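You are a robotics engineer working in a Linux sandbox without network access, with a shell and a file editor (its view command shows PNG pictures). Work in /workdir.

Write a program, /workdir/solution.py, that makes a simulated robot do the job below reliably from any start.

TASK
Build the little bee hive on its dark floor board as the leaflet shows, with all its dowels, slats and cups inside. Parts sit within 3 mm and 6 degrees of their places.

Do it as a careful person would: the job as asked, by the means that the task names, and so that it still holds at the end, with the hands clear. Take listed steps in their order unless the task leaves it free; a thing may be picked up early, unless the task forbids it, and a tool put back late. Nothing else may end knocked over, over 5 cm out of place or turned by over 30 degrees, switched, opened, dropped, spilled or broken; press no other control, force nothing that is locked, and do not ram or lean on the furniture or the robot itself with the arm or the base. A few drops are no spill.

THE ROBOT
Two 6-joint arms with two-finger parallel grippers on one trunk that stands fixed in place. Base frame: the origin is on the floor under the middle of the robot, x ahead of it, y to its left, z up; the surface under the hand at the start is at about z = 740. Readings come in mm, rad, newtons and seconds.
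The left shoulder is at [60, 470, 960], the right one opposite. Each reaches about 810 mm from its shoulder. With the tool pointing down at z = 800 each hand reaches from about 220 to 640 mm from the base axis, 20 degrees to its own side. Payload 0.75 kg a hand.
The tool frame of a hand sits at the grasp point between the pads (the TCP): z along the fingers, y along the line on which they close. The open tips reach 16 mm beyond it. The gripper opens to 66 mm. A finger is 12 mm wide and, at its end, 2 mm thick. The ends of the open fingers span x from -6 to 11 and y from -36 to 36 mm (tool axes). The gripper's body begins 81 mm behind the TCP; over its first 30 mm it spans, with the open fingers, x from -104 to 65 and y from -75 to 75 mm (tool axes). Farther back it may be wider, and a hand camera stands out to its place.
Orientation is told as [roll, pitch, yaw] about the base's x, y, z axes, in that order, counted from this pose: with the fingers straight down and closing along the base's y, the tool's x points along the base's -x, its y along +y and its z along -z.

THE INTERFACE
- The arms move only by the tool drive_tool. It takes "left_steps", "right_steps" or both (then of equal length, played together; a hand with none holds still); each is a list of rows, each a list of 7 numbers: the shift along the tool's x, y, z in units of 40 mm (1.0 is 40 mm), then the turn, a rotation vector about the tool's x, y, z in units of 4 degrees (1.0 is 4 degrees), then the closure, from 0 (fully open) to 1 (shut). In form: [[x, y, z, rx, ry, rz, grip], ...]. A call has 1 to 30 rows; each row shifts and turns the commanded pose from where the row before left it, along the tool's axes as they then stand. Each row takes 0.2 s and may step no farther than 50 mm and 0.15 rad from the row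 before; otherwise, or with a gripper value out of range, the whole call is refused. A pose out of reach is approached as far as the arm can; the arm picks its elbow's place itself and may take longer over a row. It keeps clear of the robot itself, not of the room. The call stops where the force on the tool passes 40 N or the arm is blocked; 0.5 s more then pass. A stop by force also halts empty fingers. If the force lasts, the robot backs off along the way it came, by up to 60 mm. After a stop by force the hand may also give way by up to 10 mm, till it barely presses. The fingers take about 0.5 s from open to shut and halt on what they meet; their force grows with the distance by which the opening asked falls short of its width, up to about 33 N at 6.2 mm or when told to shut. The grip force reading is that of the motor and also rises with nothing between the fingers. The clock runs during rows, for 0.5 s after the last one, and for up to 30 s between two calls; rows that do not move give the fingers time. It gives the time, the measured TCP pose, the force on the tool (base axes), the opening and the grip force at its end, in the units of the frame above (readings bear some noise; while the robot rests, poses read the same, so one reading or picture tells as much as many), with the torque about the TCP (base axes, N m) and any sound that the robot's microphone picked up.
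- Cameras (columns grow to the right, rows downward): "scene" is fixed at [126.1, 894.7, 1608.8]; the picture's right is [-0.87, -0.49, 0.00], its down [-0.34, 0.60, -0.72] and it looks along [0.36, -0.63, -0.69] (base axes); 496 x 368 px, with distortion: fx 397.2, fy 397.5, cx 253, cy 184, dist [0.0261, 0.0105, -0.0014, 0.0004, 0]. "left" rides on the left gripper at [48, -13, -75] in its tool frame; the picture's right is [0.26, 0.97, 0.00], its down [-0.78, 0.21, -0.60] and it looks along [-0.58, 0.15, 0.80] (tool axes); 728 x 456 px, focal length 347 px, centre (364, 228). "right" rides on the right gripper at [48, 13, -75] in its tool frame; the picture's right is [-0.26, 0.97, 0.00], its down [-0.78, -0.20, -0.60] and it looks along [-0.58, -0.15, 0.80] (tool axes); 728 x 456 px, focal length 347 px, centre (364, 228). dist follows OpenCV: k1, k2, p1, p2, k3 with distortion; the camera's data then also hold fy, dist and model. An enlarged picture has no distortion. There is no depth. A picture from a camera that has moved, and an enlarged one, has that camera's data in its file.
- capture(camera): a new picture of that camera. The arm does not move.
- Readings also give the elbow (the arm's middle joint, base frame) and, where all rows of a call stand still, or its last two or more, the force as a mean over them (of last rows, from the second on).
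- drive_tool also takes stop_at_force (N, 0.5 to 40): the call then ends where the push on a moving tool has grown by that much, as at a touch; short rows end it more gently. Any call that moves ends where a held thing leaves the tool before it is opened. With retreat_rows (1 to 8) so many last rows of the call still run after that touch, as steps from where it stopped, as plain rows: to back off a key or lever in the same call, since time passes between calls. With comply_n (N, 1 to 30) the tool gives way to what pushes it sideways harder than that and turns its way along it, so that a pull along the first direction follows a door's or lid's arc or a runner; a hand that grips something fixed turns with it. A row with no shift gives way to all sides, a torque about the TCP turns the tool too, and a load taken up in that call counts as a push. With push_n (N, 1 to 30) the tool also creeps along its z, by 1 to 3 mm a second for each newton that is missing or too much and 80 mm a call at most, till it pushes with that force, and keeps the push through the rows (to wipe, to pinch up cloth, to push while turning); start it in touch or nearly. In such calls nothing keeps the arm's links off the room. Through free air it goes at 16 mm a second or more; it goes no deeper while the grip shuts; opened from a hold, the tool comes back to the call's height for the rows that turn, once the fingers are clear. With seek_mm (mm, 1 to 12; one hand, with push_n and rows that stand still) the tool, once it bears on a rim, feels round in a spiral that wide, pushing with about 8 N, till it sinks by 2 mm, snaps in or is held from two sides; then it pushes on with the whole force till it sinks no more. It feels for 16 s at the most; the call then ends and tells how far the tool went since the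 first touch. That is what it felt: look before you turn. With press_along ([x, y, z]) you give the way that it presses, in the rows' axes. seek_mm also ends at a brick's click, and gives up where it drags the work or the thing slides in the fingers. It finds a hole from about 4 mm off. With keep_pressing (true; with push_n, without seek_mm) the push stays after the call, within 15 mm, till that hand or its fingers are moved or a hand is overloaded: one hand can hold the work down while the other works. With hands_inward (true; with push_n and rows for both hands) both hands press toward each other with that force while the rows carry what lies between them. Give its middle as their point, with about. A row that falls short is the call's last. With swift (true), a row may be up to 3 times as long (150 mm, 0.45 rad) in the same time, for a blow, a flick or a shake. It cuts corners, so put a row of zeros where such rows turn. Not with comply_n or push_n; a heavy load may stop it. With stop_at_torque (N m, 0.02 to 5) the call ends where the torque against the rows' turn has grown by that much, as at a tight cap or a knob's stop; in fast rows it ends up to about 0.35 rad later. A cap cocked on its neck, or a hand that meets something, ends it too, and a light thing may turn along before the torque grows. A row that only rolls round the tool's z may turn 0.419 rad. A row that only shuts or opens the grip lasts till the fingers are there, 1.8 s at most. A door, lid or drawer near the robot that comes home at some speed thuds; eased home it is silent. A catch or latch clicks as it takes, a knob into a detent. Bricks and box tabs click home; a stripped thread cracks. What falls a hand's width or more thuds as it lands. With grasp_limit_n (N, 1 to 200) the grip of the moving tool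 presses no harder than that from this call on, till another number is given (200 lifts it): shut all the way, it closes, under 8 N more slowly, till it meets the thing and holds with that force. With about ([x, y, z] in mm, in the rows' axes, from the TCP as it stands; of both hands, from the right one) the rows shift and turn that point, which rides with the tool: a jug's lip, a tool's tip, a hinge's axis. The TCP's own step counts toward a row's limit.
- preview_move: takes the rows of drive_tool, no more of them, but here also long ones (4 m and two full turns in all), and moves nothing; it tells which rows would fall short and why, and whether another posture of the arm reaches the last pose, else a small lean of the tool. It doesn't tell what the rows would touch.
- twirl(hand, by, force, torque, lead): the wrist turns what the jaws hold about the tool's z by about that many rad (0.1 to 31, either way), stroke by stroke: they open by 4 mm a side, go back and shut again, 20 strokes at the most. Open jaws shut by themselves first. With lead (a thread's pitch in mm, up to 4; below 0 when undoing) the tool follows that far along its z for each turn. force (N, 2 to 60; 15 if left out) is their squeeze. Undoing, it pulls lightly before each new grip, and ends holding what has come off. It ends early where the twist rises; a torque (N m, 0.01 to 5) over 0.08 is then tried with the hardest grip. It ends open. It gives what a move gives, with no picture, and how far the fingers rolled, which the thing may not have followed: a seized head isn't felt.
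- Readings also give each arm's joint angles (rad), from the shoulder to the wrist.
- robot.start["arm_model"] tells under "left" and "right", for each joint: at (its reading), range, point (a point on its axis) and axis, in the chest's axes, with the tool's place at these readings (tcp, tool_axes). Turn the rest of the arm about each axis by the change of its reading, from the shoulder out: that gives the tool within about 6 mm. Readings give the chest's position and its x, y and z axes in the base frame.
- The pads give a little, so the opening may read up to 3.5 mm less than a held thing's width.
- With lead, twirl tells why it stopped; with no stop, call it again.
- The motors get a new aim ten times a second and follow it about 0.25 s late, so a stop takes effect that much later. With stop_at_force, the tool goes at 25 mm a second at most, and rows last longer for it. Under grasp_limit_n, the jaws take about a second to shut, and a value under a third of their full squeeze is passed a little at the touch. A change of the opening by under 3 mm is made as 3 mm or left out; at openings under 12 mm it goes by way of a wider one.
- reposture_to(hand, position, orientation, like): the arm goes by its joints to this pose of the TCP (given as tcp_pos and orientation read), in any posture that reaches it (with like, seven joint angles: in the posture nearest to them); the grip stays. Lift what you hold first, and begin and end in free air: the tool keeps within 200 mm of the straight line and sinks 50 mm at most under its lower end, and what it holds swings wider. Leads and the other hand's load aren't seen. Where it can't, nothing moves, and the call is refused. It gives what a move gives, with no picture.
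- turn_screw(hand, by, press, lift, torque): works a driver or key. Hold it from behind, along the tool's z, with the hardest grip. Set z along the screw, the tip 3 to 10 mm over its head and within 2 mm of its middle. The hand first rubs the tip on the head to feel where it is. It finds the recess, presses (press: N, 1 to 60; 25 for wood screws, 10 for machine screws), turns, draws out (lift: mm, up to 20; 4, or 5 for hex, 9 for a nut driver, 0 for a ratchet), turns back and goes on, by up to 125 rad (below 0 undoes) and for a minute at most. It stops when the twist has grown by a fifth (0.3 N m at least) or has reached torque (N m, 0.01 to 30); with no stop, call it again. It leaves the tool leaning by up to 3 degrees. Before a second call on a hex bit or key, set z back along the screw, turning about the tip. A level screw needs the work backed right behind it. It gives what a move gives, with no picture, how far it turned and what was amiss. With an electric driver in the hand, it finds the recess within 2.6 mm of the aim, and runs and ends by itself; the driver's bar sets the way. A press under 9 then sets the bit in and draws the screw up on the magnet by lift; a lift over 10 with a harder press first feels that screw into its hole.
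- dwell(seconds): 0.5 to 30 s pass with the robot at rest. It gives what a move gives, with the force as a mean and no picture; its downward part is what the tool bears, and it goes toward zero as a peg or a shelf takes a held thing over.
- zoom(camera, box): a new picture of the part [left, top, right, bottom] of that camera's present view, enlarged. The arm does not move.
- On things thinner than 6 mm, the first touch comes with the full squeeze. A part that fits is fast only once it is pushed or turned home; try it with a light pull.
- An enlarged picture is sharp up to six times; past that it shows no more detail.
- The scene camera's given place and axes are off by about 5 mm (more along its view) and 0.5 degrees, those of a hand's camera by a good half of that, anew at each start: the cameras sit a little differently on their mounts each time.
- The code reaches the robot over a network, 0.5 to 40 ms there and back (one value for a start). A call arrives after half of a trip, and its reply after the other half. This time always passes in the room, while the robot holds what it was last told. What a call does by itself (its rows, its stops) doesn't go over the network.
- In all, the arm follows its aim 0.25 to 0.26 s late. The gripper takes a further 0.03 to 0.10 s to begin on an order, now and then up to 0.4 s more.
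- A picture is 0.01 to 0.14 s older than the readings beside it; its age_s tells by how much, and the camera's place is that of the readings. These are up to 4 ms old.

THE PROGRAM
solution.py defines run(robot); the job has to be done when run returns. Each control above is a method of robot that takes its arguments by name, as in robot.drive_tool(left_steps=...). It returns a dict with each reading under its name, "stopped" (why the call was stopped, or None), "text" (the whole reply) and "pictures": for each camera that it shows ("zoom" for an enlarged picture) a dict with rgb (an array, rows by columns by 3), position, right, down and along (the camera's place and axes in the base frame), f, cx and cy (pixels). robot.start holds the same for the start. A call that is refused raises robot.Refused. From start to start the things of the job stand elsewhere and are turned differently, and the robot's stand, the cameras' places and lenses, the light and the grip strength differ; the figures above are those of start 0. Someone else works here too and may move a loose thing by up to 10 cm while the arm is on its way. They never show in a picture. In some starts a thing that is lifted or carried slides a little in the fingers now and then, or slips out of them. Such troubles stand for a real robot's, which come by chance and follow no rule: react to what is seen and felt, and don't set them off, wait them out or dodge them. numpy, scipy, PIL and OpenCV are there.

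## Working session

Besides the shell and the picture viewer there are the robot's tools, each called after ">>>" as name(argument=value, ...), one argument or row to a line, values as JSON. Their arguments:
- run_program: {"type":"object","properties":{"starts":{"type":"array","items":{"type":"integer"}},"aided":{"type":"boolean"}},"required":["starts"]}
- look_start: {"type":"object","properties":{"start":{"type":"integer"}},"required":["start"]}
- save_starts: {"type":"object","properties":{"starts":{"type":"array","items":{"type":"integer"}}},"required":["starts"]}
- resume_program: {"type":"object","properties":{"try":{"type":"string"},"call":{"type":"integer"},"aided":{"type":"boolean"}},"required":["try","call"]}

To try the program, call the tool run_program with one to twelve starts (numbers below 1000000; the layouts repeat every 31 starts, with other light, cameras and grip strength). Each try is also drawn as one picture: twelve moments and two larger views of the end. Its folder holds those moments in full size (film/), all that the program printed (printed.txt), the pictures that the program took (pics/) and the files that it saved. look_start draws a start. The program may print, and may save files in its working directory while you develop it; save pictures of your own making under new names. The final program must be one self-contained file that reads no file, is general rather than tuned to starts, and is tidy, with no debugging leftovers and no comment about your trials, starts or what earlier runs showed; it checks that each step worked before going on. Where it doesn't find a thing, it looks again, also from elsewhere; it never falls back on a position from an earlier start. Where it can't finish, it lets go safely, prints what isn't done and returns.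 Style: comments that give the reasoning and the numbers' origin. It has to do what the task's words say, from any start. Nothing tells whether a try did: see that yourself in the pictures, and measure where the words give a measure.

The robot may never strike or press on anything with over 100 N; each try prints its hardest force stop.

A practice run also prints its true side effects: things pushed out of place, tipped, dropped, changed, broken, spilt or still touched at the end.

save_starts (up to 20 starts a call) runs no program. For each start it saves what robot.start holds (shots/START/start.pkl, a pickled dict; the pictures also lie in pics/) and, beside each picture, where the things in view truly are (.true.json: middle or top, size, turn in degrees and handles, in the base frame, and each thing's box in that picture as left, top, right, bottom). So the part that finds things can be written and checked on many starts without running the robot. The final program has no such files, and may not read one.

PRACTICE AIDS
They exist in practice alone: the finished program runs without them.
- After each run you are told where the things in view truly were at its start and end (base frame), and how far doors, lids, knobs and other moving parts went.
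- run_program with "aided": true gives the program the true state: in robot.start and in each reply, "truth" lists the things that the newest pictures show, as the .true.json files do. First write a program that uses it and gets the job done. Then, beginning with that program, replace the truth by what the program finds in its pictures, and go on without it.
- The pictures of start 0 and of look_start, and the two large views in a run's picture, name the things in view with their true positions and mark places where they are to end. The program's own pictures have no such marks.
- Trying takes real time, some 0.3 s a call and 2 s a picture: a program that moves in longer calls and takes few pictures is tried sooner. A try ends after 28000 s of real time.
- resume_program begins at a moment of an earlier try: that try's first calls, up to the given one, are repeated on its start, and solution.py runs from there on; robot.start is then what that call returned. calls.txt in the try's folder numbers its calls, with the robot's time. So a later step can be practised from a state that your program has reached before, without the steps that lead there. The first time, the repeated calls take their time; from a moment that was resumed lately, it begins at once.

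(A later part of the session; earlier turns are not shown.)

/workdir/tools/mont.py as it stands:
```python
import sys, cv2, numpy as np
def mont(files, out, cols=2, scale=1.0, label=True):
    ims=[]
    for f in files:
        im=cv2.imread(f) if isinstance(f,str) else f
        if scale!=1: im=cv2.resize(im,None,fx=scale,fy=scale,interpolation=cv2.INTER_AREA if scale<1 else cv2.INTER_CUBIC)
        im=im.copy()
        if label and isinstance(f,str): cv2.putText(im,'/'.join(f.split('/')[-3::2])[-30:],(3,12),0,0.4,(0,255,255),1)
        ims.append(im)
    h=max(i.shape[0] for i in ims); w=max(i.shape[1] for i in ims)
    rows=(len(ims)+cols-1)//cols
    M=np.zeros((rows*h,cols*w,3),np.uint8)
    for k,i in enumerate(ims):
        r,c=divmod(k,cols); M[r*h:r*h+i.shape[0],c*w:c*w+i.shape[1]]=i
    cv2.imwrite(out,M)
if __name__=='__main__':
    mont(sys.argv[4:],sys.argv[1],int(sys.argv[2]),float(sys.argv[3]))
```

>>> run_program(
  starts=[0,1,2,3],
)

```text
start 0: the program ran to its end; ended at 42 s after 49 calls; force stops 0; side effects: none; picture: runs/004_start0/film.png
truly, at the start (base frame, mm): nest box middle [560.0, 358.0, 770.0], turned -83.0 degrees; brood box middle [562.0, 583.0, 765.0], turned 46.0 degrees; honey box middle [553.0, -85.0, 762.0], turned -94.0 degrees; hive lid middle [664.0, -291.0, 759.0], turned 109.0 degrees; hive dowel middle [295.0, 409.0, 755.0], turned 66.0 degrees; hive dowel middle [354.0, 120.0, 755.0], turned -124.0 degrees; hive dowel middle [282.0, 331.0, 755.0], turned 144.0 degrees; hive dowel middle [328.0, 192.0, 755.0], turned 146.0 degrees; hive dowel middle [673.0, 140.0, 755.0], turned 144.0 degrees; hive dowel middle [423.0, 298.0, 755.0], turned -6.0 degrees; entrance plate middle [350.0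, 462.0, 765.0], turned 173.0 degrees; bamboo slat middle [368.0, -52.0, 756.0], turned -93.0 degrees; bamboo slat middle [366.0, -93.0, 756.0], turned -93.0 degrees; bamboo slat middle [364.0, -134.0, 756.0], turned -93.0 degrees; feeder cup middle [438.0, -220.0, 753.0], turned -124.0 degrees; feeder cup middle [343.0, -224.0, 753.0], turned 143.0 degrees
truly, at the end (base frame, mm): nest box middle [560.0, 358.0, 770.0], turned -83.0 degrees; brood box middle [562.0, 583.0, 765.0], turned 46.0 degrees; honey box middle [553.0, -85.0, 762.0], turned -94.0 degrees; hive lid middle [664.0, -291.0, 759.0], turned 109.0 degrees; hive dowel middle [295.0, 409.0, 755.0], turned 66.0 degrees; hive dowel middle [354.0, 120.0, 755.0], turned -124.0 degrees; hive dowel middle [282.0, 331.0, 755.0], turned 144.0 degrees; hive dowel middle [328.0, 192.0, 755.0], turned 146.0 degrees; hive dowel middle [673.0, 140.0, 755.0], turned 144.0 degrees; hive dowel middle [423.0, 298.0, 755.0], turned -6.0 degrees; entrance plate middle [350.0, 462.0, 765.0], turned 173.0 degrees; bamboo slat middle [368.0, -52.0, 756.0], turned -93.0 degrees; bamboo slat middle [366.0, -93.0, 756.0], turned -93.0 degrees; bamboo slat middle [364.0, -134.0, 756.0], turned -93.0 degrees; feeder cup middle [438.0, -220.0, 753.0], turned -124.0 degrees; feeder cup middle [343.0, -224.0, 753.0], turned 143.0 degrees
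.03, -0.004] [-0.3, 0.0, -2.9] [0.695, 0.082, 0.0, 1.538, 0.0, 1.564, 0.691] 66.0 None [] 22.35
z-2 27.7 [348.5, 229.9, 1042.6] [0.026, 0.032, -0.004] [-0.2, 0.0, -1.5] [0.695, 0.082, 0.0, 1.531, 0.0, 1.571, 0.691] 66.0 None [] 22.88
z-2 28.4 [348.2, 229.8, 1044.1] [0.026, 0.032, -0.004] [0.2, 0.2, -2.4] [0.695, 0.08, 0.0, 1.525, 0.0, 1.578, 0.689] 66.0 None [] 23.39
z-2 29.1 [348.6, 229.6, 1046.8] [0.026, 0.03, -0.004] [-1.8, 0.0, -1.7] [0.695, 0.08, 0.0, 1.517, 0.0, 1.585, 0.689] 66.0 None [] 23.88
x-100 30.7 [446.8, 229.6, 1050.8] [0.014, 0.021, -0.002] [-5.1, 3.4, -3.0] [0.557, 0.363, 0.0, 1.103, 0.0, 1.702, 0.553] 66.0 None [] 25.03
zero 32.2 [447.3, 229.4, 1051.0] [0.014, 0.021, -0.002] [-5.0, 2.2, -2.7] [0.555, 0.365, 0.0, 1.1, 0.0, 1.702, 0.553] 66.0 None [] 26.24
x+100 33.7 [353.3, 229.9, 1051.4] [0.02, 0.022, -0.004] [4.8, -1.7, 2.0] [0.686, 0.086, 0.0, 1.494, 0.0, 1.592, 0.681] 66.0 None [] 27.25
30 rows 40.3 [352.4, 230.6, 1050.5] [0.02, 0.022, -0.002] [2.6, -1.7, 1.0] [0.686, 0.082, 0.0, 1.503, 0.0, 1.588, 0.684] 66.0 None [] 31.65
left hand would fall short: row 1, 2 (row 1: the arm is stretched; short by 22.0 mm and 0.0 rad; no clear posture reaches the last pose from here)
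dict_keys(['stopped', 'text', 'left hand would fall short', 'pictures'])
taken dict_keys(['stopped', 'text', 'taken', 'pictures']) 32.85142683982849
6.51 times; it has an f, cx and cy of its own dict_keys(['stopped', 'text', '6.51 times; it has an f, cx and cy of its own', 'pictures']) 33.410473108291626 (456, 728, 3)
4.99 times; it has an f, cx and cy of its own dict_keys(['stopped', 'text', '4.99 times; it has an f, cx and cy of its own', 'pictures']) 33.81446385383606 (369, 496, 3)
clock: 41.9
left_tcp_pos: [352.2, 230.6, 1050.5]
left_orientation: [0.02, 0.022, -0.002]
left_wrist_force: [1.8, -2.3, 0.7]
left_mean force: [2.87, -2.03, 0.98]
left_torque: [0.02, 0.07, -0.04]
left_finger_gap: 66.0
left_finger_force: 0.1
left_joint angles: [0.686, 0.082, 0.0, 1.503, 0.0, 1.588, 0.684]
left_elbow: [125.1, 416.9, 1253.9]
right_tcp_pos: [345.6, -65.5, 1016.8]
right_orientation: [-0.019, 0.01, 0.005]
right_wrist_force: [-0.5, 0.9, 0.7]
right_mean force: [-0.21, 0.15, -0.3]
right_torque: [0.0, 0.03, 0.01]
right_finger_gap: 66.0
right_finger_force: 0.1
right_joint angles: [0.956, 0.52, 0.0, 0.965, -0.002, 1.679, 0.949]
right_elbow: [176.2, -306.1, 1191.0]
chest position: [0.2, -0.0, 960.0]
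chest axes: [[1.0, 0.0, 0.0], [0.0, 1.0, 0.0], [0.0, 0.0, 1.0]] 34.87547755241394
05:06:52

start 1: the program ran to its end; ended at 41 s after 49 calls; force stops 0; side effects: none; picture: runs/004_start1/film.png
truly, at the start (base frame, mm): nest box middle [526.0, 340.0, 770.0], turned -5.0 degrees; brood box middle [468.0, 590.0, 765.0], turned 87.0 degrees; honey box middle [600.0, -99.0, 762.0], turned -87.0 degrees; hive lid middle [648.0, -305.0, 759.0], turned -77.0 degrees; hive dowel middle [361.0, 204.0, 755.0], turned -99.0 degrees; hive dowel middle [532.0, 473.0, 755.0], turned -110.0 degrees; hive dowel middle [294.0, 185.0, 755.0], turned -33.0 degrees; hive dowel middle [345.0, 501.0, 755.0], turned -19.0 degrees; hive dowel middle [345.0, 441.0, 755.0], turned 40.0 degrees; hive dowel middle [290.0, 97.0, 755.0], turned 30.0 degrees; entrance plate middle [281.0, 359.0, 765.0], turned 62.0 degrees; bamboo slat middle [386.0, -58.0, 756.0], turned -97.0 degrees; bamboo slat middle [381.0, -99.0, 756.0], turned -97.0 degrees; bamboo slat middle [376.0, -140.0, 756.0], turned -97.0 degrees; feeder cup middle [439.0, -286.0, 753.0], turned 139.0 degrees; feeder cup middle [272.0, -158.0, 753.0], turned -18.0 degrees
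truly, at the end (base frame, mm): nest box middle [526.0, 340.0, 770.0], turned -5.0 degrees; brood box middle [468.0, 590.0, 765.0], turned 87.0 degrees; honey box middle [600.0, -99.0, 762.0], turned -87.0 degrees; hive lid middle [648.0, -305.0, 759.0], turned -77.0 degrees; hive dowel middle [361.0, 204.0, 755.0], turned -99.0 degrees; hive dowel middle [532.0, 473.0, 755.0], turned -110.0 degrees; hive dowel middle [294.0, 185.0, 755.0], turned -33.0 degrees; hive dowel middle [345.0, 501.0, 755.0], turned -19.0 degrees; hive dowel middle [345.0, 441.0, 755.0], turned 40.0 degrees; hive dowel middle [290.0, 97.0, 755.0], turned 30.0 degrees; entrance plate middle [281.0, 359.0, 765.0], turned 62.0 degrees; bamboo slat middle [386.0, -58.0, 756.0], turned -97.0 degrees; bamboo slat middle [381.0, -99.0, 756.0], turned -97.0 degrees; bamboo slat middle [376.0, -140.0, 756.0], turned -97.0 degrees; feeder cup middle [439.0, -286.0, 753.0], turned 139.0 degrees; feeder cup middle [272.0, -158.0, 753.0], turned -18.0 degrees
 -0.4, -2.0] [0.714, 0.185, 0.0, 1.593, 0.002, 1.407, 0.709] 65.9 None [] 22.08
z-2 27.1 [361.4, 208.6, 984.6] [0.026, 0.032, -0.004] [-0.4, 0.0, -1.9] [0.714, 0.185, 0.0, 1.588, 0.002, 1.412, 0.709] 65.9 None [] 22.58
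z-2 27.8 [360.8, 208.8, 987.2] [0.026, 0.032, -0.004] [-0.8, 0.9, -2.0] [0.714, 0.18, 0.0, 1.585, 0.002, 1.419, 0.709] 65.9 None [] 23.19
z-2 28.5 [361.5, 208.6, 989.2] [0.026, 0.032, -0.004] [0.5, -1.5, -2.2] [0.714, 0.18, 0.0, 1.578, 0.002, 1.426, 0.709] 65.9 None [] 24.19
x-100 30.0 [460.9, 209.5, 995.3] [0.012, 0.021, -0.002] [-4.8, 3.1, -2.3] [0.576, 0.447, 0.0, 1.157, 0.002, 1.564, 0.572] 65.9 None [] 25.41
zero 31.6 [461.4, 209.2, 995.8] [0.012, 0.021, -0.002] [-4.6, 2.4, -0.9] [0.576, 0.449, 0.0, 1.154, 0.002, 1.564, 0.572] 65.9 None [] 26.51
x+100 33.1 [366.0, 209.9, 992.5] [0.02, 0.025, -0.009] [4.0, -2.0, 0.1] [0.703, 0.182, 0.0, 1.566, 0.002, 1.428, 0.695] 65.9 None [] 27.73
30 rows 39.6 [365.0, 210.3, 992.3] [0.02, 0.025, -0.009] [2.8, -2.5, -0.2] [0.705, 0.178, 0.0, 1.571, 0.002, 1.426, 0.695] 65.9 None [] 31.84
left hand would fall short: row 1, 2 (row 1: the arm is stretched; short by 15.0 mm and 0.0 rad; no clear posture reaches the last pose from here)
dict_keys(['stopped', 'text', 'left hand would fall short', 'pictures'])
taken dict_keys(['stopped', 'text', 'taken', 'pictures']) 33.0278844833374
6.51 times; it has an f, cx and cy of its own dict_keys(['stopped', 'text', '6.51 times; it has an f, cx and cy of its own', 'pictures']) 33.6529426574707 (456, 728, 3)
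5.00 times; it has an f, cx and cy of its own dict_keys(['stopped', 'text', '5.00 times; it has an f, cx and cy of its own', 'pictures']) 34.07713985443115 (369, 496, 3)
clock: 41.1
left_tcp_pos: [364.9, 210.3, 992.3]
left_orientation: [0.02, 0.025, -0.009]
left_wrist_force: [2.9, -1.7, -0.2]
left_mean force: [2.89, -2.14, -0.03]
left_torque: [0.01, 0.04, -0.09]
left_finger_gap: 65.9
left_finger_force: 0.0
left_joint angles: [0.705, 0.176, 0.0, 1.571, 0.002, 1.426, 0.696]
left_elbow: [145.1, 398.0, 1245.1]
right_tcp_pos: [320.9, -146.5, 1017.1]
right_orientation: [-0.014, 0.016, 0.004]
right_wrist_force: [0.8, 0.1, -0.1]
right_mean force: [0.04, 0.16, -0.08]
right_torque: [0.03, -0.01, -0.01]
right_finger_gap: 65.9
right_finger_force: 0.0
right_joint angles: [0.89, 0.209, 0.0, 1.442, 0.003, 1.511, 0.887]
right_elbow: [136.0, -375.9, 1241.1]
chest position: [-0.0, 0.1, 959.9]
chest axes: [[1.0, 0.0, 0.0], [0.0, 1.0, 0.0], [0.0, 0.0, 1.0]] 34.96206617355347
05:06:47

start 2: the program ran to its end; ended at 42 s after 49 calls; force stops 0; side effects: none; picture: runs/004_start2/film.png
truly, at the start (base frame, mm): nest box middle [562.0, 387.0, 770.0], turned -5.0 degrees; brood box middle [520.0, 643.0, 765.0], turned 94.0 degrees; honey box middle [582.0, -92.0, 762.0], turned -102.0 degrees; hive lid middle [625.0, -333.0, 759.0], turned -80.0 degrees; hive dowel middle [367.0, 570.0, 755.0], turned -20.0 degrees; hive dowel middle [300.0, 358.0, 755.0], turned 68.0 degrees; hive dowel middle [311.0, 469.0, 755.0], turned 119.0 degrees; hive dowel middle [365.0, 38.0, 755.0], turned 133.0 degrees; hive dowel middle [310.0, 135.0, 755.0], turned 134.0 degrees; hive dowel middle [379.0, 495.0, 755.0], turned 150.0 degrees; entrance plate middle [286.0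, 255.0, 765.0], turned -141.0 degrees; bamboo slat middle [347.0, -70.0, 756.0], turned -71.0 degrees; bamboo slat middle [361.0, -109.0, 756.0], turned -71.0 degrees; bamboo slat middle [375.0, -148.0, 756.0], turned -71.0 degrees; feeder cup middle [335.0, -260.0, 753.0], turned -74.0 degrees; feeder cup middle [395.0, -256.0, 753.0], turned 86.0 degrees
truly, at the end (base frame, mm): nest box middle [562.0, 387.0, 770.0], turned -5.0 degrees; brood box middle [520.0, 643.0, 765.0], turned 94.0 degrees; honey box middle [582.0, -92.0, 762.0], turned -102.0 degrees; hive lid middle [625.0, -333.0, 759.0], turned -80.0 degrees; hive dowel middle [367.0, 570.0, 755.0], turned -20.0 degrees; hive dowel middle [300.0, 358.0, 755.0], turned 68.0 degrees; hive dowel middle [311.0, 469.0, 755.0], turned 119.0 degrees; hive dowel middle [365.0, 38.0, 755.0], turned 133.0 degrees; hive dowel middle [310.0, 135.0, 755.0], turned 134.0 degrees; hive dowel middle [379.0, 495.0, 755.0], turned 150.0 degrees; entrance plate middle [286.0, 255.0, 765.0], turned -141.0 degrees; bamboo slat middle [347.0, -70.0, 756.0], turned -71.0 degrees; bamboo slat middle [361.0, -109.0, 756.0], turned -71.0 degrees; bamboo slat middle [375.0, -148.0, 756.0], turned -71.0 degrees; feeder cup middle [335.0, -260.0, 753.0], turned -74.0 degrees; feeder cup middle [395.0, -256.0, 753.0], turned 86.0 degrees
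.7] [0.552, 0.019, 0.0, 1.447, 0.0, 1.709, 0.548] 66.0 None [] 22.43
z-2 27.5 [364.5, 282.6, 1093.1] [0.016, 0.024, -0.004] [-0.7, 0.6, -1.9] [0.552, 0.019, 0.0, 1.438, 0.0, 1.714, 0.548] 66.0 None [] 22.96
z-2 28.2 [364.5, 282.5, 1095.7] [0.014, 0.023, -0.004] [-1.6, 0.1, -1.6] [0.552, 0.019, 0.0, 1.429, 0.0, 1.721, 0.548] 66.0 None [] 23.5
z-2 28.9 [364.1, 282.8, 1098.2] [0.014, 0.023, -0.004] [-1.2, 0.3, -2.0] [0.552, 0.019, 0.0, 1.421, 0.0, 1.73, 0.548] 66.0 None [] 24.04
x-100 30.4 [463.0, 281.8, 1100.9] [0.009, 0.016, -0.002] [-4.8, 1.0, -3.8] [0.436, 0.351, 0.0, 0.953, 0.0, 1.857, 0.435] 66.0 None [] 25.31
zero 32.0 [463.9, 281.8, 1100.7] [0.007, 0.016, -0.004] [-4.6, 2.9, -2.1] [0.436, 0.354, 0.0, 0.948, 0.0, 1.857, 0.433] 66.0 None [] 26.86
x+100 33.5 [368.8, 284.0, 1100.3] [0.01, 0.018, -0.002] [4.2, -2.3, 2.6] [0.543, 0.028, 0.0, 1.403, 0.0, 1.733, 0.539] 66.0 None [] 28.05
30 rows 40.0 [367.8, 284.0, 1100.1] [0.012, 0.019, -0.002] [2.4, -1.3, 2.6] [0.545, 0.024, 0.0, 1.408, 0.0, 1.731, 0.541] 66.0 None [] 31.65
left hand would fall short: row 1, 2 (row 1: joint 5 at its end (1 is at the shoulder); short by 45.0 mm and 0.0 rad; no clear posture reaches the last pose from here)
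dict_keys(['stopped', 'text', 'left hand would fall short', 'pictures'])
taken dict_keys(['stopped', 'text', 'taken', 'pictures']) 32.781540393829346
6.51 times; it has an f, cx and cy of its own dict_keys(['stopped', 'text', '6.51 times; it has an f, cx and cy of its own', 'pictures']) 33.52292227745056 (456, 728, 3)
4.99 times; it has an f, cx and cy of its own dict_keys(['stopped', 'text', '4.99 times; it has an f, cx and cy of its own', 'pictures']) 33.97527456283569 (369, 496, 3)
clock: 41.6
left_tcp_pos: [367.7, 284.0, 1100.1]
left_orientation: [0.012, 0.019, -0.002]
left_wrist_force: [3.4, -1.9, 0.4]
left_mean force: [2.82, -1.52, 1.33]
left_torque: [0.01, 0.03, -0.08]
left_finger_gap: 66.0
left_finger_force: 0.1
left_joint angles: [0.545, 0.024, 0.0, 1.408, 0.0, 1.731, 0.541]
left_elbow: [116.9, 434.9, 1258.0]
right_tcp_pos: [285.9, -35.9, 1042.9]
right_orientation: [-0.021, 0.011, 0.005]
right_wrist_force: [-0.1, 0.5, -0.5]
right_mean force: [-0.07, 0.13, 0.11]
right_torque: [0.0, -0.03, 0.03]
right_finger_gap: 66.0
right_finger_force: 0.1
right_joint angles: [1.091, 0.51, 0.0, 0.894, 0.0, 1.761, 1.086]
right_elbow: [152.2, -294.1, 1193.0]
chest position: [0.0, -0.1, 959.9]
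chest axes: [[1.0, 0.0, 0.0], [0.0, 1.0, 0.0], [0.0, 0.0, 1.0]] 34.93927574157715
05:06:47

start 3: the program ran to its end; ended at 43 s after 49 calls; force stops 0; side effects: none; picture: runs/004_start3/film.png
truly, at the start (base frame, mm): nest box middle [611.0, 231.0, 770.0], turned -5.0 degrees; brood box middle [569.0, 453.0, 765.0], turned 158.0 degrees; honey box middle [582.0, -189.0, 762.0], turned -94.0 degrees; hive lid middle [626.0, -421.0, 759.0], turned -67.0 degrees; hive dowel middle [327.0, 342.0, 755.0], turned -167.0 degrees; hive dowel middle [357.0, 340.0, 755.0], turned 132.0 degrees; hive dowel middle [413.0, 98.0, 755.0], turned 21.0 degrees; hive dowel middle [425.0, 424.0, 755.0], turned 41.0 degrees; hive dowel middle [336.0, 261.0, 755.0], turned 129.0 degrees; hive dowel middle [311.0, -75.0, 755.0], turned 179.0 degrees; entrance plate middle [410.0, 353.0, 765.0], turned 0.0 degrees; bamboo slat middle [408.0, -149.0, 756.0], turned -105.0 degrees; bamboo slat middle [397.0, -188.0, 756.0], turned -105.0 degrees; bamboo slat middle [386.0, -228.0, 756.0], turned -105.0 degrees; feeder cup middle [461.0, -415.0, 753.0], turned 97.0 degrees; feeder cup middle [465.0, -319.0, 753.0], turned 55.0 degrees
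truly, at the end (base frame, mm): nest box middle [611.0, 231.0, 770.0], turned -5.0 degrees; brood box middle [569.0, 453.0, 765.0], turned 158.0 degrees; honey box middle [582.0, -189.0, 762.0], turned -94.0 degrees; hive lid middle [626.0, -421.0, 759.0], turned -67.0 degrees; hive dowel middle [327.0, 342.0, 755.0], turned -167.0 degrees; hive dowel middle [357.0, 340.0, 755.0], turned 132.0 degrees; hive dowel middle [413.0, 98.0, 755.0], turned 21.0 degrees; hive dowel middle [425.0, 424.0, 755.0], turned 41.0 degrees; hive dowel middle [336.0, 261.0, 755.0], turned 129.0 degrees; hive dowel middle [311.0, -75.0, 755.0], turned 179.0 degrees; entrance plate middle [410.0, 353.0, 765.0], turned 0.0 degrees; bamboo slat middle [408.0, -149.0, 756.0], turned -105.0 degrees; bamboo slat middle [397.0, -188.0, 756.0], turned -105.0 degrees; bamboo slat middle [386.0, -228.0, 756.0], turned -105.0 degrees; feeder cup middle [461.0, -415.0, 753.0], turned 97.0 degrees; feeder cup middle [465.0, -319.0, 753.0], turned 55.0 degrees
3, -0.004] [-1.1, -0.8, -2.4] [0.925, 0.358, 0.0, 1.229, 0.0, 1.593, 0.92] 65.9 None [] 22.45
z-2 28.3 [333.4, 107.9, 1018.7] [0.029, 0.021, -0.004] [-0.4, -0.1, -1.7] [0.925, 0.358, 0.0, 1.218, 0.0, 1.602, 0.92] 65.9 None [] 22.99
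z-2 29.1 [333.1, 108.0, 1020.3] [0.031, 0.023, -0.003] [0.0, 0.1, -2.0] [0.925, 0.358, 0.0, 1.213, 0.0, 1.609, 0.92] 65.9 None [] 23.52
z-2 29.8 [333.2, 107.9, 1024.2] [0.028, 0.021, -0.004] [-0.4, 0.8, -1.9] [0.925, 0.358, 0.0, 1.201, 0.0, 1.618, 0.92] 65.9 None [] 24.02
x-100 31.3 [432.7, 108.4, 1031.4] [0.014, 0.014, -0.002] [-5.8, 4.6, -3.1] [0.77, 0.663, 0.0, 0.667, 0.0, 1.831, 0.768] 65.9 None [] 25.21
zero 32.9 [433.2, 108.0, 1031.9] [0.012, 0.012, -0.002] [-4.7, 5.1, -2.1] [0.77, 0.668, 0.0, 0.658, 0.0, 1.834, 0.768] 65.9 None [] 26.41
x+100 34.4 [336.3, 107.7, 1026.8] [0.023, 0.017, -0.009] [3.4, -4.2, 1.6] [0.92, 0.36, 0.0, 1.189, 0.0, 1.621, 0.911] 65.9 None [] 27.89
30 rows 40.9 [335.4, 108.6, 1026.6] [0.024, 0.017, -0.007] [3.5, -3.7, 1.3] [0.92, 0.356, 0.0, 1.196, 0.0, 1.62, 0.913] 65.9 None [] 31.74
left hand would fall short: row 1, 2 (row 1: the arm is stretched; short by 76.0 mm and 0.0 rad; no clear posture reaches the last pose from here)
dict_keys(['stopped', 'text', 'left hand would fall short', 'pictures'])
taken dict_keys(['stopped', 'text', 'taken', 'pictures']) 33.24080944061279
6.51 times; it has an f, cx and cy of its own dict_keys(['stopped', 'text', '6.51 times; it has an f, cx and cy of its own', 'pictures']) 33.861788749694824 (456, 728, 3)
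4.99 times; it has an f, cx and cy of its own dict_keys(['stopped', 'text', '4.99 times; it has an f, cx and cy of its own', 'pictures']) 34.33270740509033 (369, 496, 3)
clock: 42.7
left_tcp_pos: [335.3, 108.6, 1026.7]
left_orientation: [0.023, 0.017, -0.007]
left_wrist_force: [2.7, -2.2, 0.3]
left_mean force: [2.78, -3.42, 0.8]
left_torque: [0.02, 0.02, -0.04]
left_finger_gap: 65.9
left_finger_force: 0.1
left_joint angles: [0.92, 0.356, 0.0, 1.196, 0.0, 1.62, 0.913]
left_elbow: [156.9, 343.0, 1221.0]
right_tcp_pos: [349.7, -228.4, 1075.4]
right_orientation: [-0.014, 0.019, 0.004]
right_wrist_force: [0.1, -0.4, 0.3]
right_mean force: [-0.27, 0.06, 0.01]
right_torque: [0.01, -0.02, 0.02]
right_finger_gap: 65.9
right_finger_force: 0.1
right_joint angles: [0.693, 0.079, 0.0, 1.424, 0.003, 1.663, 0.689]
right_elbow: [124.0, -417.0, 1254.1]
chest position: [-0.2, -0.1, 960.0]
chest axes: [[1.0, 0.0, 0.0], [0.0, 1.0, 0.0], [0.0, 0.0, 1.0]] 35.49787473678589
05:06:48
```

```bash
cd /workdir; ls runs; for d in runs/00[4-7]*; do head -1 $d/printed.txt; tail -1 $d/printed.txt; done
```

```text
002_start1
003_start0
004_start0
004_start1
004_start2
004_start3
/workdir/runs/004_start0 2 True 05:06:17
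05:06:52
/workdir/runs/004_start1 2 True 05:06:12
05:06:47
/workdir/runs/004_start2 2 True 05:06:12
05:06:47
/workdir/runs/004_start3 2 True 05:06:13
05:06:48
```

```bash
cd /workdir; grep -E "^(start|zero|x-|x\+|y\+|z-|30)" runs/004_start0/printed.txt | sed 's/ None \[\]//; s/, /,/g'; sed -n 3,4p runs/004_start0/printed.txt; grep dict_keys runs/004_start0/printed.txt | head -1
```

```text
start 0.0 [354.1,222.7,1037.2] [0.012,0.016,-0.004] [0.3,0.8,0.4] [0.698,0.098,0.0,1.525,0.002,1.539,0.695] 66.0 None ['scene','right','left'] 0.0
zero 0.8 [354.0,222.9,1037.2] [0.012,0.016,-0.002] [0.0,0.4,0.2] [0.698,0.098,0.0,1.525,0.002,1.539,0.695] 66.0 0.61
zero 1.5 [354.0,222.9,1037.2] [0.014,0.015,-0.002] [-0.3,-0.3,-0.7] [0.698,0.098,0.0,1.525,0.002,1.539,0.695] 66.0 1.34
zero 2.2 [354.0,222.9,1037.2] [0.014,0.015,-0.002] [0.4,0.0,-0.3] [0.698,0.098,0.0,1.525,0.002,1.539,0.696] 66.0 1.95
zero 2.9 [354.0,222.9,1037.2] [0.014,0.015,-0.002] [0.2,-0.8,1.2] [0.7,0.098,0.0,1.525,0.002,1.539,0.696] 66.0 2.52
x-1 3.7 [354.0,222.8,1037.2] [0.014,0.015,-0.002] [-1.9,1.6,-1.2] [0.7,0.098,0.0,1.525,0.0,1.539,0.696] 66.0 3.06
x-1 4.4 [354.1,222.8,1037.2] [0.014,0.015,-0.002] [-2.1,1.5,-1.1] [0.7,0.098,0.0,1.525,0.0,1.539,0.696] 66.0 3.63
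x-1 5.1 [354.1,222.8,1037.2] [0.014,0.017,-0.002] [-2.5,2.0,-2.2] [0.7,0.098,0.0,1.525,0.0,1.539,0.696] 66.0 4.19
x-1 5.8 [354.5,222.2,1036.2] [0.016,0.019,-0.003] [-3.5,2.3,-2.6] [0.698,0.103,0.0,1.522,0.0,1.541,0.695] 66.0 5.09
x-1 6.6 [356.0,222.4,1036.6] [0.016,0.019,-0.003] [-3.3,2.3,-1.1] [0.696,0.106,0.0,1.517,0.0,1.543,0.691] 66.0 5.6
x-1 7.3 [356.2,222.4,1036.7] [0.016,0.019,-0.003] [-3.7,2.0,-0.9] [0.696,0.106,0.0,1.515,0.0,1.543,0.691] 66.0 6.07
x-1 8.0 [357.7,222.4,1036.8] [0.016,0.019,-0.003] [-3.3,2.2,-2.1] [0.693,0.112,0.0,1.51,0.0,1.545,0.689] 66.0 6.63
x-1 8.8 [358.2,222.1,1036.1] [0.016,0.019,-0.003] [-3.9,2.4,-1.1] [0.693,0.113,0.0,1.508,0.0,1.545,0.689] 66.0 7.19
x+1 9.5 [358.3,222.1,1036.2] [0.016,0.019,-0.003] [-2.1,1.2,-1.9] [0.693,0.113,0.0,1.508,0.0,1.545,0.689] 66.0 7.82
x+1 10.2 [358.4,222.1,1036.2] [0.016,0.019,-0.003] [-2.4,1.3,-0.8] [0.693,0.113,0.0,1.508,0.0,1.545,0.689] 66.0 8.43
x+1 10.9 [358.4,222.1,1036.3] [0.016,0.019,-0.003] [0.7,-0.1,-0.9] [0.693,0.113,0.0,1.508,0.0,1.545,0.689] 66.0 9.36
x+1 11.7 [358.5,222.1,1036.3] [0.016,0.019,-0.003] [0.5,-0.4,0.2] [0.693,0.113,0.0,1.508,0.0,1.545,0.689] 66.0 9.98
x+1 12.4 [358.4,222.1,1036.3] [0.016,0.019,-0.003] [2.9,-0.9,1.2] [0.693,0.113,0.0,1.508,0.0,1.545,0.689] 66.0 10.49
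x+1 13.1 [358.4,222.2,1036.2] [0.016,0.019,-0.003] [1.8,-1.2,0.7] [0.693,0.113,0.0,1.508,0.0,1.545,0.689] 66.0 10.99
x+1 13.9 [357.5,222.8,1034.8] [0.017,0.021,-0.003] [3.6,-2.9,1.4] [0.693,0.113,0.0,1.513,0.0,1.543,0.689] 66.0 11.5
x+1 14.6 [356.6,223.1,1034.6] [0.02,0.023,-0.002] [4.3,-2.3,2.1] [0.695,0.112,0.0,1.517,0.0,1.543,0.691] 66.0 12.01
x+1 15.3 [355.8,222.5,1034.4] [0.02,0.023,-0.002] [4.3,-2.5,1.7] [0.696,0.11,0.0,1.518,0.0,1.543,0.693] 66.0 12.48
x+1 16.0 [354.7,222.7,1034.1] [0.02,0.023,-0.002] [4.3,-3.1,1.4] [0.698,0.106,0.0,1.524,0.0,1.541,0.695] 66.0 13.29
x+1 16.8 [353.6,221.9,1034.1] [0.02,0.023,-0.003] [4.9,-3.2,1.3] [0.702,0.106,0.0,1.525,0.0,1.541,0.696] 66.0 13.78
x+1 17.5 [352.8,222.1,1034.8] [0.018,0.021,-0.002] [4.2,-2.7,1.2] [0.703,0.101,0.0,1.529,0.0,1.539,0.698] 66.0 14.5
y+1 18.2 [351.8,222.4,1035.0] [0.018,0.021,-0.004] [3.8,-2.7,0.9] [0.703,0.099,0.0,1.532,0.0,1.539,0.7] 66.0 15.11
y+1 18.9 [351.6,222.9,1035.2] [0.018,0.021,-0.004] [4.3,-1.8,1.2] [0.703,0.096,0.0,1.534,0.0,1.539,0.698] 66.0 15.64
y+1 19.7 [351.5,223.1,1035.2] [0.019,0.021,-0.003] [3.4,-2.6,0.4] [0.703,0.096,0.0,1.536,0.0,1.539,0.698] 66.0 16.36
y+1 20.4 [350.5,223.9,1034.8] [0.019,0.021,-0.003] [2.5,-2.9,2.0] [0.703,0.093,0.0,1.541,0.0,1.538,0.698] 66.0 17.04
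y+1 21.1 [350.4,224.0,1035.1] [0.018,0.021,-0.003] [3.5,-4.3,1.2] [0.703,0.093,0.0,1.541,0.0,1.538,0.698] 66.0 17.92
y+1 21.9 [349.6,225.0,1035.4] [0.018,0.021,-0.003] [2.4,-3.3,1.1] [0.702,0.089,0.0,1.545,0.0,1.538,0.696] 66.0 18.42
y+1 22.6 [350.0,226.7,1034.8] [0.019,0.023,-0.003] [3.3,-3.0,2.4] [0.698,0.086,0.0,1.55,0.0,1.536,0.693] 66.0 18.93
y+1 23.3 [350.3,227.4,1034.6] [0.019,0.023,-0.003] [2.7,-3.3,0.7] [0.696,0.086,0.0,1.55,0.0,1.536,0.691] 66.0 19.49
z-2 24.1 [350.1,227.5,1035.2] [0.019,0.023,-0.003] [2.8,-2.3,-0.8] [0.695,0.084,0.0,1.55,0.0,1.538,0.691] 66.0 19.99
z-2 24.8 [349.0,228.9,1035.9] [0.023,0.026,-0.004] [0.0,-1.0,-0.3] [0.695,0.082,0.0,1.552,0.0,1.545,0.691] 66.0 20.51
z-2 25.5 [348.0,229.6,1036.1] [0.026,0.031,-0.003] [0.8,0.1,-1.8] [0.695,0.082,0.0,1.55,0.0,1.55,0.691] 66.0 21.03
z-2 26.2 [348.0,229.9,1037.7] [0.028,0.033,-0.003] [-0.7,-1.0,-2.8] [0.695,0.082,0.0,1.545,0.0,1.559,0.691] 66.0 21.83
z-2 27.0 [348.4,229.7,1040.2] [0.026,0.03,-0.004] [-0.3,0.0,-2.9] [0.695,0.082,0.0,1.538,0.0,1.564,0.691] 66.0 22.35
z-2 27.7 [348.5,229.9,1042.6] [0.026,0.032,-0.004] [-0.2,0.0,-1.5] [0.695,0.082,0.0,1.531,0.0,1.571,0.691] 66.0 22.88
z-2 28.4 [348.2,229.8,1044.1] [0.026,0.032,-0.004] [0.2,0.2,-2.4] [0.695,0.08,0.0,1.525,0.0,1.578,0.689] 66.0 23.39
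z-2 29.1 [348.6,229.6,1046.8] [0.026,0.03,-0.004] [-1.8,0.0,-1.7] [0.695,0.08,0.0,1.517,0.0,1.585,0.689] 66.0 23.88
x-100 30.7 [446.8,229.6,1050.8] [0.014,0.021,-0.002] [-5.1,3.4,-3.0] [0.557,0.363,0.0,1.103,0.0,1.702,0.553] 66.0 25.03
zero 32.2 [447.3,229.4,1051.0] [0.014,0.021,-0.002] [-5.0,2.2,-2.7] [0.555,0.365,0.0,1.1,0.0,1.702,0.553] 66.0 26.24
x+100 33.7 [353.3,229.9,1051.4] [0.02,0.022,-0.004] [4.8,-1.7,2.0] [0.686,0.086,0.0,1.494,0.0,1.592,0.681] 66.0 27.25
30 rows 40.3 [352.4,230.6,1050.5] [0.02,0.022,-0.002] [2.6,-1.7,1.0] [0.686,0.082,0.0,1.503,0.0,1.588,0.684] 66.0 31.65
clock: 0.8
left_tcp_pos: [354.0, 222.9, 1037.2]
dict_keys(['stopped', 'text', 'clock', 'left_tcp_pos', 'left_orientation', 'left_wrist_force', 'left_mean force', 'left_torque', 'left_finger_gap', 'left_finger_force', 'left_joint angles', 'left_elbow', 'right_tcp_pos', 'right_orientation', 'right_wrist_force', 'right_mean force', 'right_torque', 'right_finger_gap', 'right_finger_force', 'right_joint angles', 'right_elbow', "left joints allow a turn about the tool's z of", 'chest position', 'chest axes', 'pictures'])
```

```bash
cd /workdir; cat > tools/kin.py <<'EOF'
import numpy as np, pickle
from scipy.spatial.transform import Rotation as Rot
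R0=np.diag([-1.,1,-1]); SIDE={'left':-1,'right':1}
def Rz(a): c,s=np.cos(a),np.sin(a); return np.array([[c,-s,0],[s,c,0],[0,0,1.]])
def Ry(a): c,s=np.cos(a),np.sin(a); return np.array([[c,0,s],[0,1,0],[-s,0,c]])
def Rx(a): c,s=np.cos(a),np.sin(a); return np.array([[1,0,0],[0,c,-s],[0,s,c]])
def H(R=np.eye(3),p=(0,0,0)):
    T=np.eye(4);T[:3,:3]=R;T[:3,3]=p;return T
inv=np.linalg.inv
def fk(h,q):
    s=SIDE[h]; R=Rz(s*q[0])@Ry(q[1]); p=np.array([60,-470.*s,960])+R@[59.55,0,300]
    R=R@Ry(q[2]); p=p+R@[0,0,300.]; R=R@Rz(s*q[3])@Ry(q[4])@Rz(s*q[5]); return H(R,p+R@[0,0,199.7])
def ik(h,T):
    s=SIDE[h]; w=T[:3,3]-199.7*T[:3,2]-[60,-470.*s,960]; a=np.arctan2(w[1],w[0]); r=np.hypot(*w[:2]); d=np.linalg.norm(w)
    L=np.hypot(59.55,300); o=np.arctan2(59.55,300); c=(d*d-L*L-9e4)/(600*L)
    if abs(c)>1: return None
    e=np.arccos(c); q2=np.arctan2(r,w[2])-np.arctan2(300*np.sin(e),L+300*np.cos(e))-o; q3=e+o
    M=(Rz(a)@Ry(q2+q3)).T@T[:3,:3]
    return np.array([s*a,q2,q3,s*np.arctan2(M[1,2],M[0,2]),np.arccos(M[2,2]),s*np.arctan2(M[2,1],-M[2,0])])
def read(r,h): return H(Rot.from_euler('xyz',r[h+'_orientation']).as_matrix()@R0,r[h+'_tcp_pos'])
def joints(r,h): return np.delete(r[h+'_joint angles'],2)
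def toolR(az,tilt): return Rz(np.radians(az))@Ry(-np.radians(tilt))@R0
def repost(robot,h,T):
    q=ik(h,T)
    return robot.reposture_to(hand=h,position=list(map(float,T[:3,3])),orientation=list(map(float,Rot.from_matrix(T[:3,:3]@R0).as_euler('xyz'))),like=list(map(float,np.insert(q,2,0))))
def strip(r): return {k:v for k,v in r.items() if k!='pictures'}
def lookat(h,X,az,tilt,dist,up=0.3):
    R=toolR(az,tilt); s=SIDE[h]
    al=np.array([-.58,-.15*s,.8]); dn=np.array([-.78,-.2*s,-.6]); v=al-up*dn; v/=np.linalg.norm(v)
    return H(R,np.array(X)-R@(np.array([48,13*s,-75])+dist*v))
EOF
python3 - <<'EOF'
import sys; sys.path.insert(0,'tools')
from kin import *
np.set_printoptions(precision=4,suppress=True,linewidth=150)
for s in range(4):
    d=pickle.load(open(f'shots/{s}/start.pkl','rb'))
    for h in SIDE:
        m=d['arm_model'][h]; q=np.delete(m['at'],2); T=fk(h,q); Tr=read(d,h); p=d['pictures'][h]
        C=inv(Tr)@H(np.stack([p['right'],p['down'],p['along']],1),p['position'])
        print(s,h,T[:3,3]-m['tcp']-[0,0,960],T[:3,3]-Tr[:3,3],ik(h,Tr)-q,C[:3,3],Rot.from_matrix(C[:3,:3]).as_euler('ZYX',degrees=True))
EOF
cat > solution.py <<'EOF'
import sys; sys.path.insert(0,'/workdir/tools')
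from kin import *
import time
def run(robot):
    log=[]; t0=time.time()
    def shot(h,X,az,tilt,dist,zooms=(),up=0.3):
        T=lookat(h,X,az,tilt,dist,up)
        if ik(h,T) is None or T[2,3]<840: print('skip',X,az,tilt,dist,T[:3,3]); return
        try: r=repost(robot,h,T)
        except robot.Refused as e: print('refused',e); return
        c=robot.capture(camera=h)
        for z in zooms: robot.zoom(camera=h,box=z)
        log.append((h,T,strip(r),c['pictures'][h]))
    Z=[[242,50,486,203]]; Z2=[[182,10,546,238]]
    shot('right',[500,-300,740],0,0,400)
    shot('left',[495,110,760],-40,0,300,Z2)
    shot('left',[560,358,800],0,-20,260,Z2)
    shot('left',[480,345,775],0,20,170,Z)
    shot('left',[480,345,790],0,-20,170,Z)
    shot('left',[562,583,790],0,-20,260,Z2)
    shot('left',[350,462,765],60,20,200,Z)
    shot('left',[350,462,765],-60,20,200,Z)
    shot('left',[430,530,755],0,30,200,Z)
    shot('left',[423,298,755],-30,30,200,Z)
    shot('left',[450,400,740],0,0,400)
    shot('right',[553,-85,785],40,0,260,Z2)
    shot('right',[664,-291,760],10,20,230,Z2)
    shot('right',[438,-220,753],10,20,200,Z)
    shot('right',[366,-93,756],40,0,220,Z2)
    pickle.dump(log,open('log.pkl','wb'))
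    print(time.time()-t0)
EOF
```

```text
0 left [-0.0365 -0.0204  0.0795] [-0.3365  0.1796 -0.0205] [-0.0002  0.0002 -0.0004 -0.     -0.0013 -0.001 ] [ 47.9568 -12.4832 -75.3976] [ 75.0698  -0.0129 -36.7254]
0 right [-0.0324  0.0366  0.0133] [-0.0324  0.1366  0.0133] [-0.0004 -0.0011  0.0019  0.0004 -0.0015  0.0003] [ 49.4607  12.7271 -74.442 ] [104.8496  -0.0444 -36.7937]
1 left [-0.0563 -0.0212  0.0039] [-0.3563  0.0788  0.1039] [-0.0001  0.0015 -0.0018 -0.0006  0.0009 -0.0006] [ 48.9246 -13.0334 -75.3167] [ 75.0242  -0.1382 -36.6612]
1 right [-0.0922 -0.0297 -0.0564] [ 0.0078  0.2703 -0.0564] [ 0.0002 -0.0007  0.0008 -0.0012  0.      0.0016] [ 47.5013  12.5027 -74.3794] [104.763   -0.002  -36.6539]
2 left [-0.0951  0.0025  0.0384] [-0.1951  0.1025 -0.0616] [ 0.0007  0.0008 -0.0012 -0.0014  0.0004  0.0008] [ 48.2576 -12.1672 -75.2289] [ 75.1824  -0.1315 -36.5719]
2 right [-0.0898  0.033   0.0283] [-0.0898  0.333   0.0283] [-0.0002 -0.0012  0.002  -0.0008 -0.0007  0.0012] [ 48.4518  12.1757 -74.5436] [104.856   -0.0443 -36.6443]
3 left [-0.0536  0.0488  0.0736] [-0.1536  0.2488  0.1736] [ 0.0004  0.0015 -0.0017 -0.0008  0.0007  0.002 ] [ 48.2125 -11.9925 -75.0604] [ 75.1684  -0.0261 -36.6532]
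3 right [-0.0706 -0.0341  0.0803] [0.0294 0.1659 0.0803] [-0.     -0.001   0.0016 -0.0005 -0.0014  0.0002] [ 48.7183  12.3473 -74.5627] [104.8031  -0.0046 -36.6267]
```

>>> run_program(
  starts=[0],
)

```text
start 0: the program ran to its end; ended at 22 s after 34 calls; force stops 0; side effects: none; picture: runs/005_start0/film.png
truly, at the start (base frame, mm): nest box middle [560.0, 358.0, 770.0], turned -83.0 degrees; brood box middle [562.0, 583.0, 765.0], turned 46.0 degrees; honey box middle [553.0, -85.0, 762.0], turned -94.0 degrees; hive lid middle [664.0, -291.0, 759.0], turned 109.0 degrees; hive dowel middle [295.0, 409.0, 755.0], turned 66.0 degrees; hive dowel middle [354.0, 120.0, 755.0], turned -124.0 degrees; hive dowel middle [282.0, 331.0, 755.0], turned 144.0 degrees; hive dowel middle [328.0, 192.0, 755.0], turned 146.0 degrees; hive dowel middle [673.0, 140.0, 755.0], turned 144.0 degrees; hive dowel middle [423.0, 298.0, 755.0], turned -6.0 degrees; entrance plate middle [350.0, 462.0, 765.0], turned 173.0 degrees; bamboo slat middle [368.0, -52.0, 756.0], turned -93.0 degrees; bamboo slat middle [366.0, -93.0, 756.0], turned -93.0 degrees; bamboo slat middle [364.0, -134.0, 756.0], turned -93.0 degrees; feeder cup middle [438.0, -220.0, 753.0], turned -124.0 degrees; feeder cup middle [343.0, -224.0, 753.0], turned 143.0 degrees
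truly, at the end (base frame, mm): nest box middle [560.0, 358.0, 770.0], turned -83.0 degrees; brood box middle [562.0, 583.0, 765.0], turned 46.0 degrees; honey box middle [553.0, -85.0, 762.0], turned -94.0 degrees; hive lid middle [664.0, -291.0, 759.0], turned 109.0 degrees; hive dowel middle [295.0, 409.0, 755.0], turned 66.0 degrees; hive dowel middle [354.0, 120.0, 755.0], turned -124.0 degrees; hive dowel middle [282.0, 331.0, 755.0], turned 144.0 degrees; hive dowel middle [328.0, 192.0, 755.0], turned 146.0 degrees; hive dowel middle [673.0, 140.0, 755.0], turned 144.0 degrees; hive dowel middle [423.0, 298.0, 755.0], turned -6.0 degrees; entrance plate middle [350.0, 462.0, 765.0], turned 173.0 degrees; bamboo slat middle [368.0, -52.0, 756.0], turned -93.0 degrees; bamboo slat middle [366.0, -93.0, 756.0], turned -93.0 degrees; bamboo slat middle [364.0, -134.0, 756.0], turned -93.0 degrees; feeder cup middle [438.0, -220.0, 753.0], turned -124.0 degrees; vent bung middle [414.0, 529.0, 754.0], turned 51.0 degrees
skip [560, 358, 800] 0 -20 260 [581.9576122  348.56850062 972.12453848]
skip [562, 583, 790] 0 -20 260 [583.9576122  573.56850062 962.12453848]
skip [553, -85, 785] 40 0 260 [ 517.64657338 -102.3530992   954.25410434]
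29.71792507171631
```

```bash
cd /workdir; ls runs/005_start0/pics | grep png | tr '\n' ' '; p=runs/005_start0/pics; f=($(ls $p/*.png | tail -n +4)); python3 tools/mont.py view/a.png 2 1 ${f[@]:1:8}; python3 tools/mont.py view/b.png 2 1 ${f[@]:9:6} ${f[@]:16:2};  python3 tools/mont.py view/c.png 2 1 ${f[@]:18:4}; cat runs/005_start0/calls.txt | head -12
```

```text
000_left.png 000_right.png 000_scene.png 002_right.png 004_left.png 005_zoom.png 007_left.png 008_zoom.png 011_left.png 012_zoom.png 014_left.png 015_zoom.png 018_left.png 019_zoom.png 021_left.png 022_zoom.png 024_left.png 025_zoom.png 028_left.png 030_right.png 031_zoom.png 033_right.png 034_zoom.png 036_right.png 037_zoom.png 1 1.3 s reposture_to
2 1.3 s capture
3 2.6 s reposture_to
4 2.6 s capture
5 2.7 s zoom
6 4.6 s reposture_to
7 4.6 s capture
8 4.7 s zoom
9 6.6 s reposture_to
10 6.6 s capture
11 6.7 s zoom
12 8.7 s reposture_to
```

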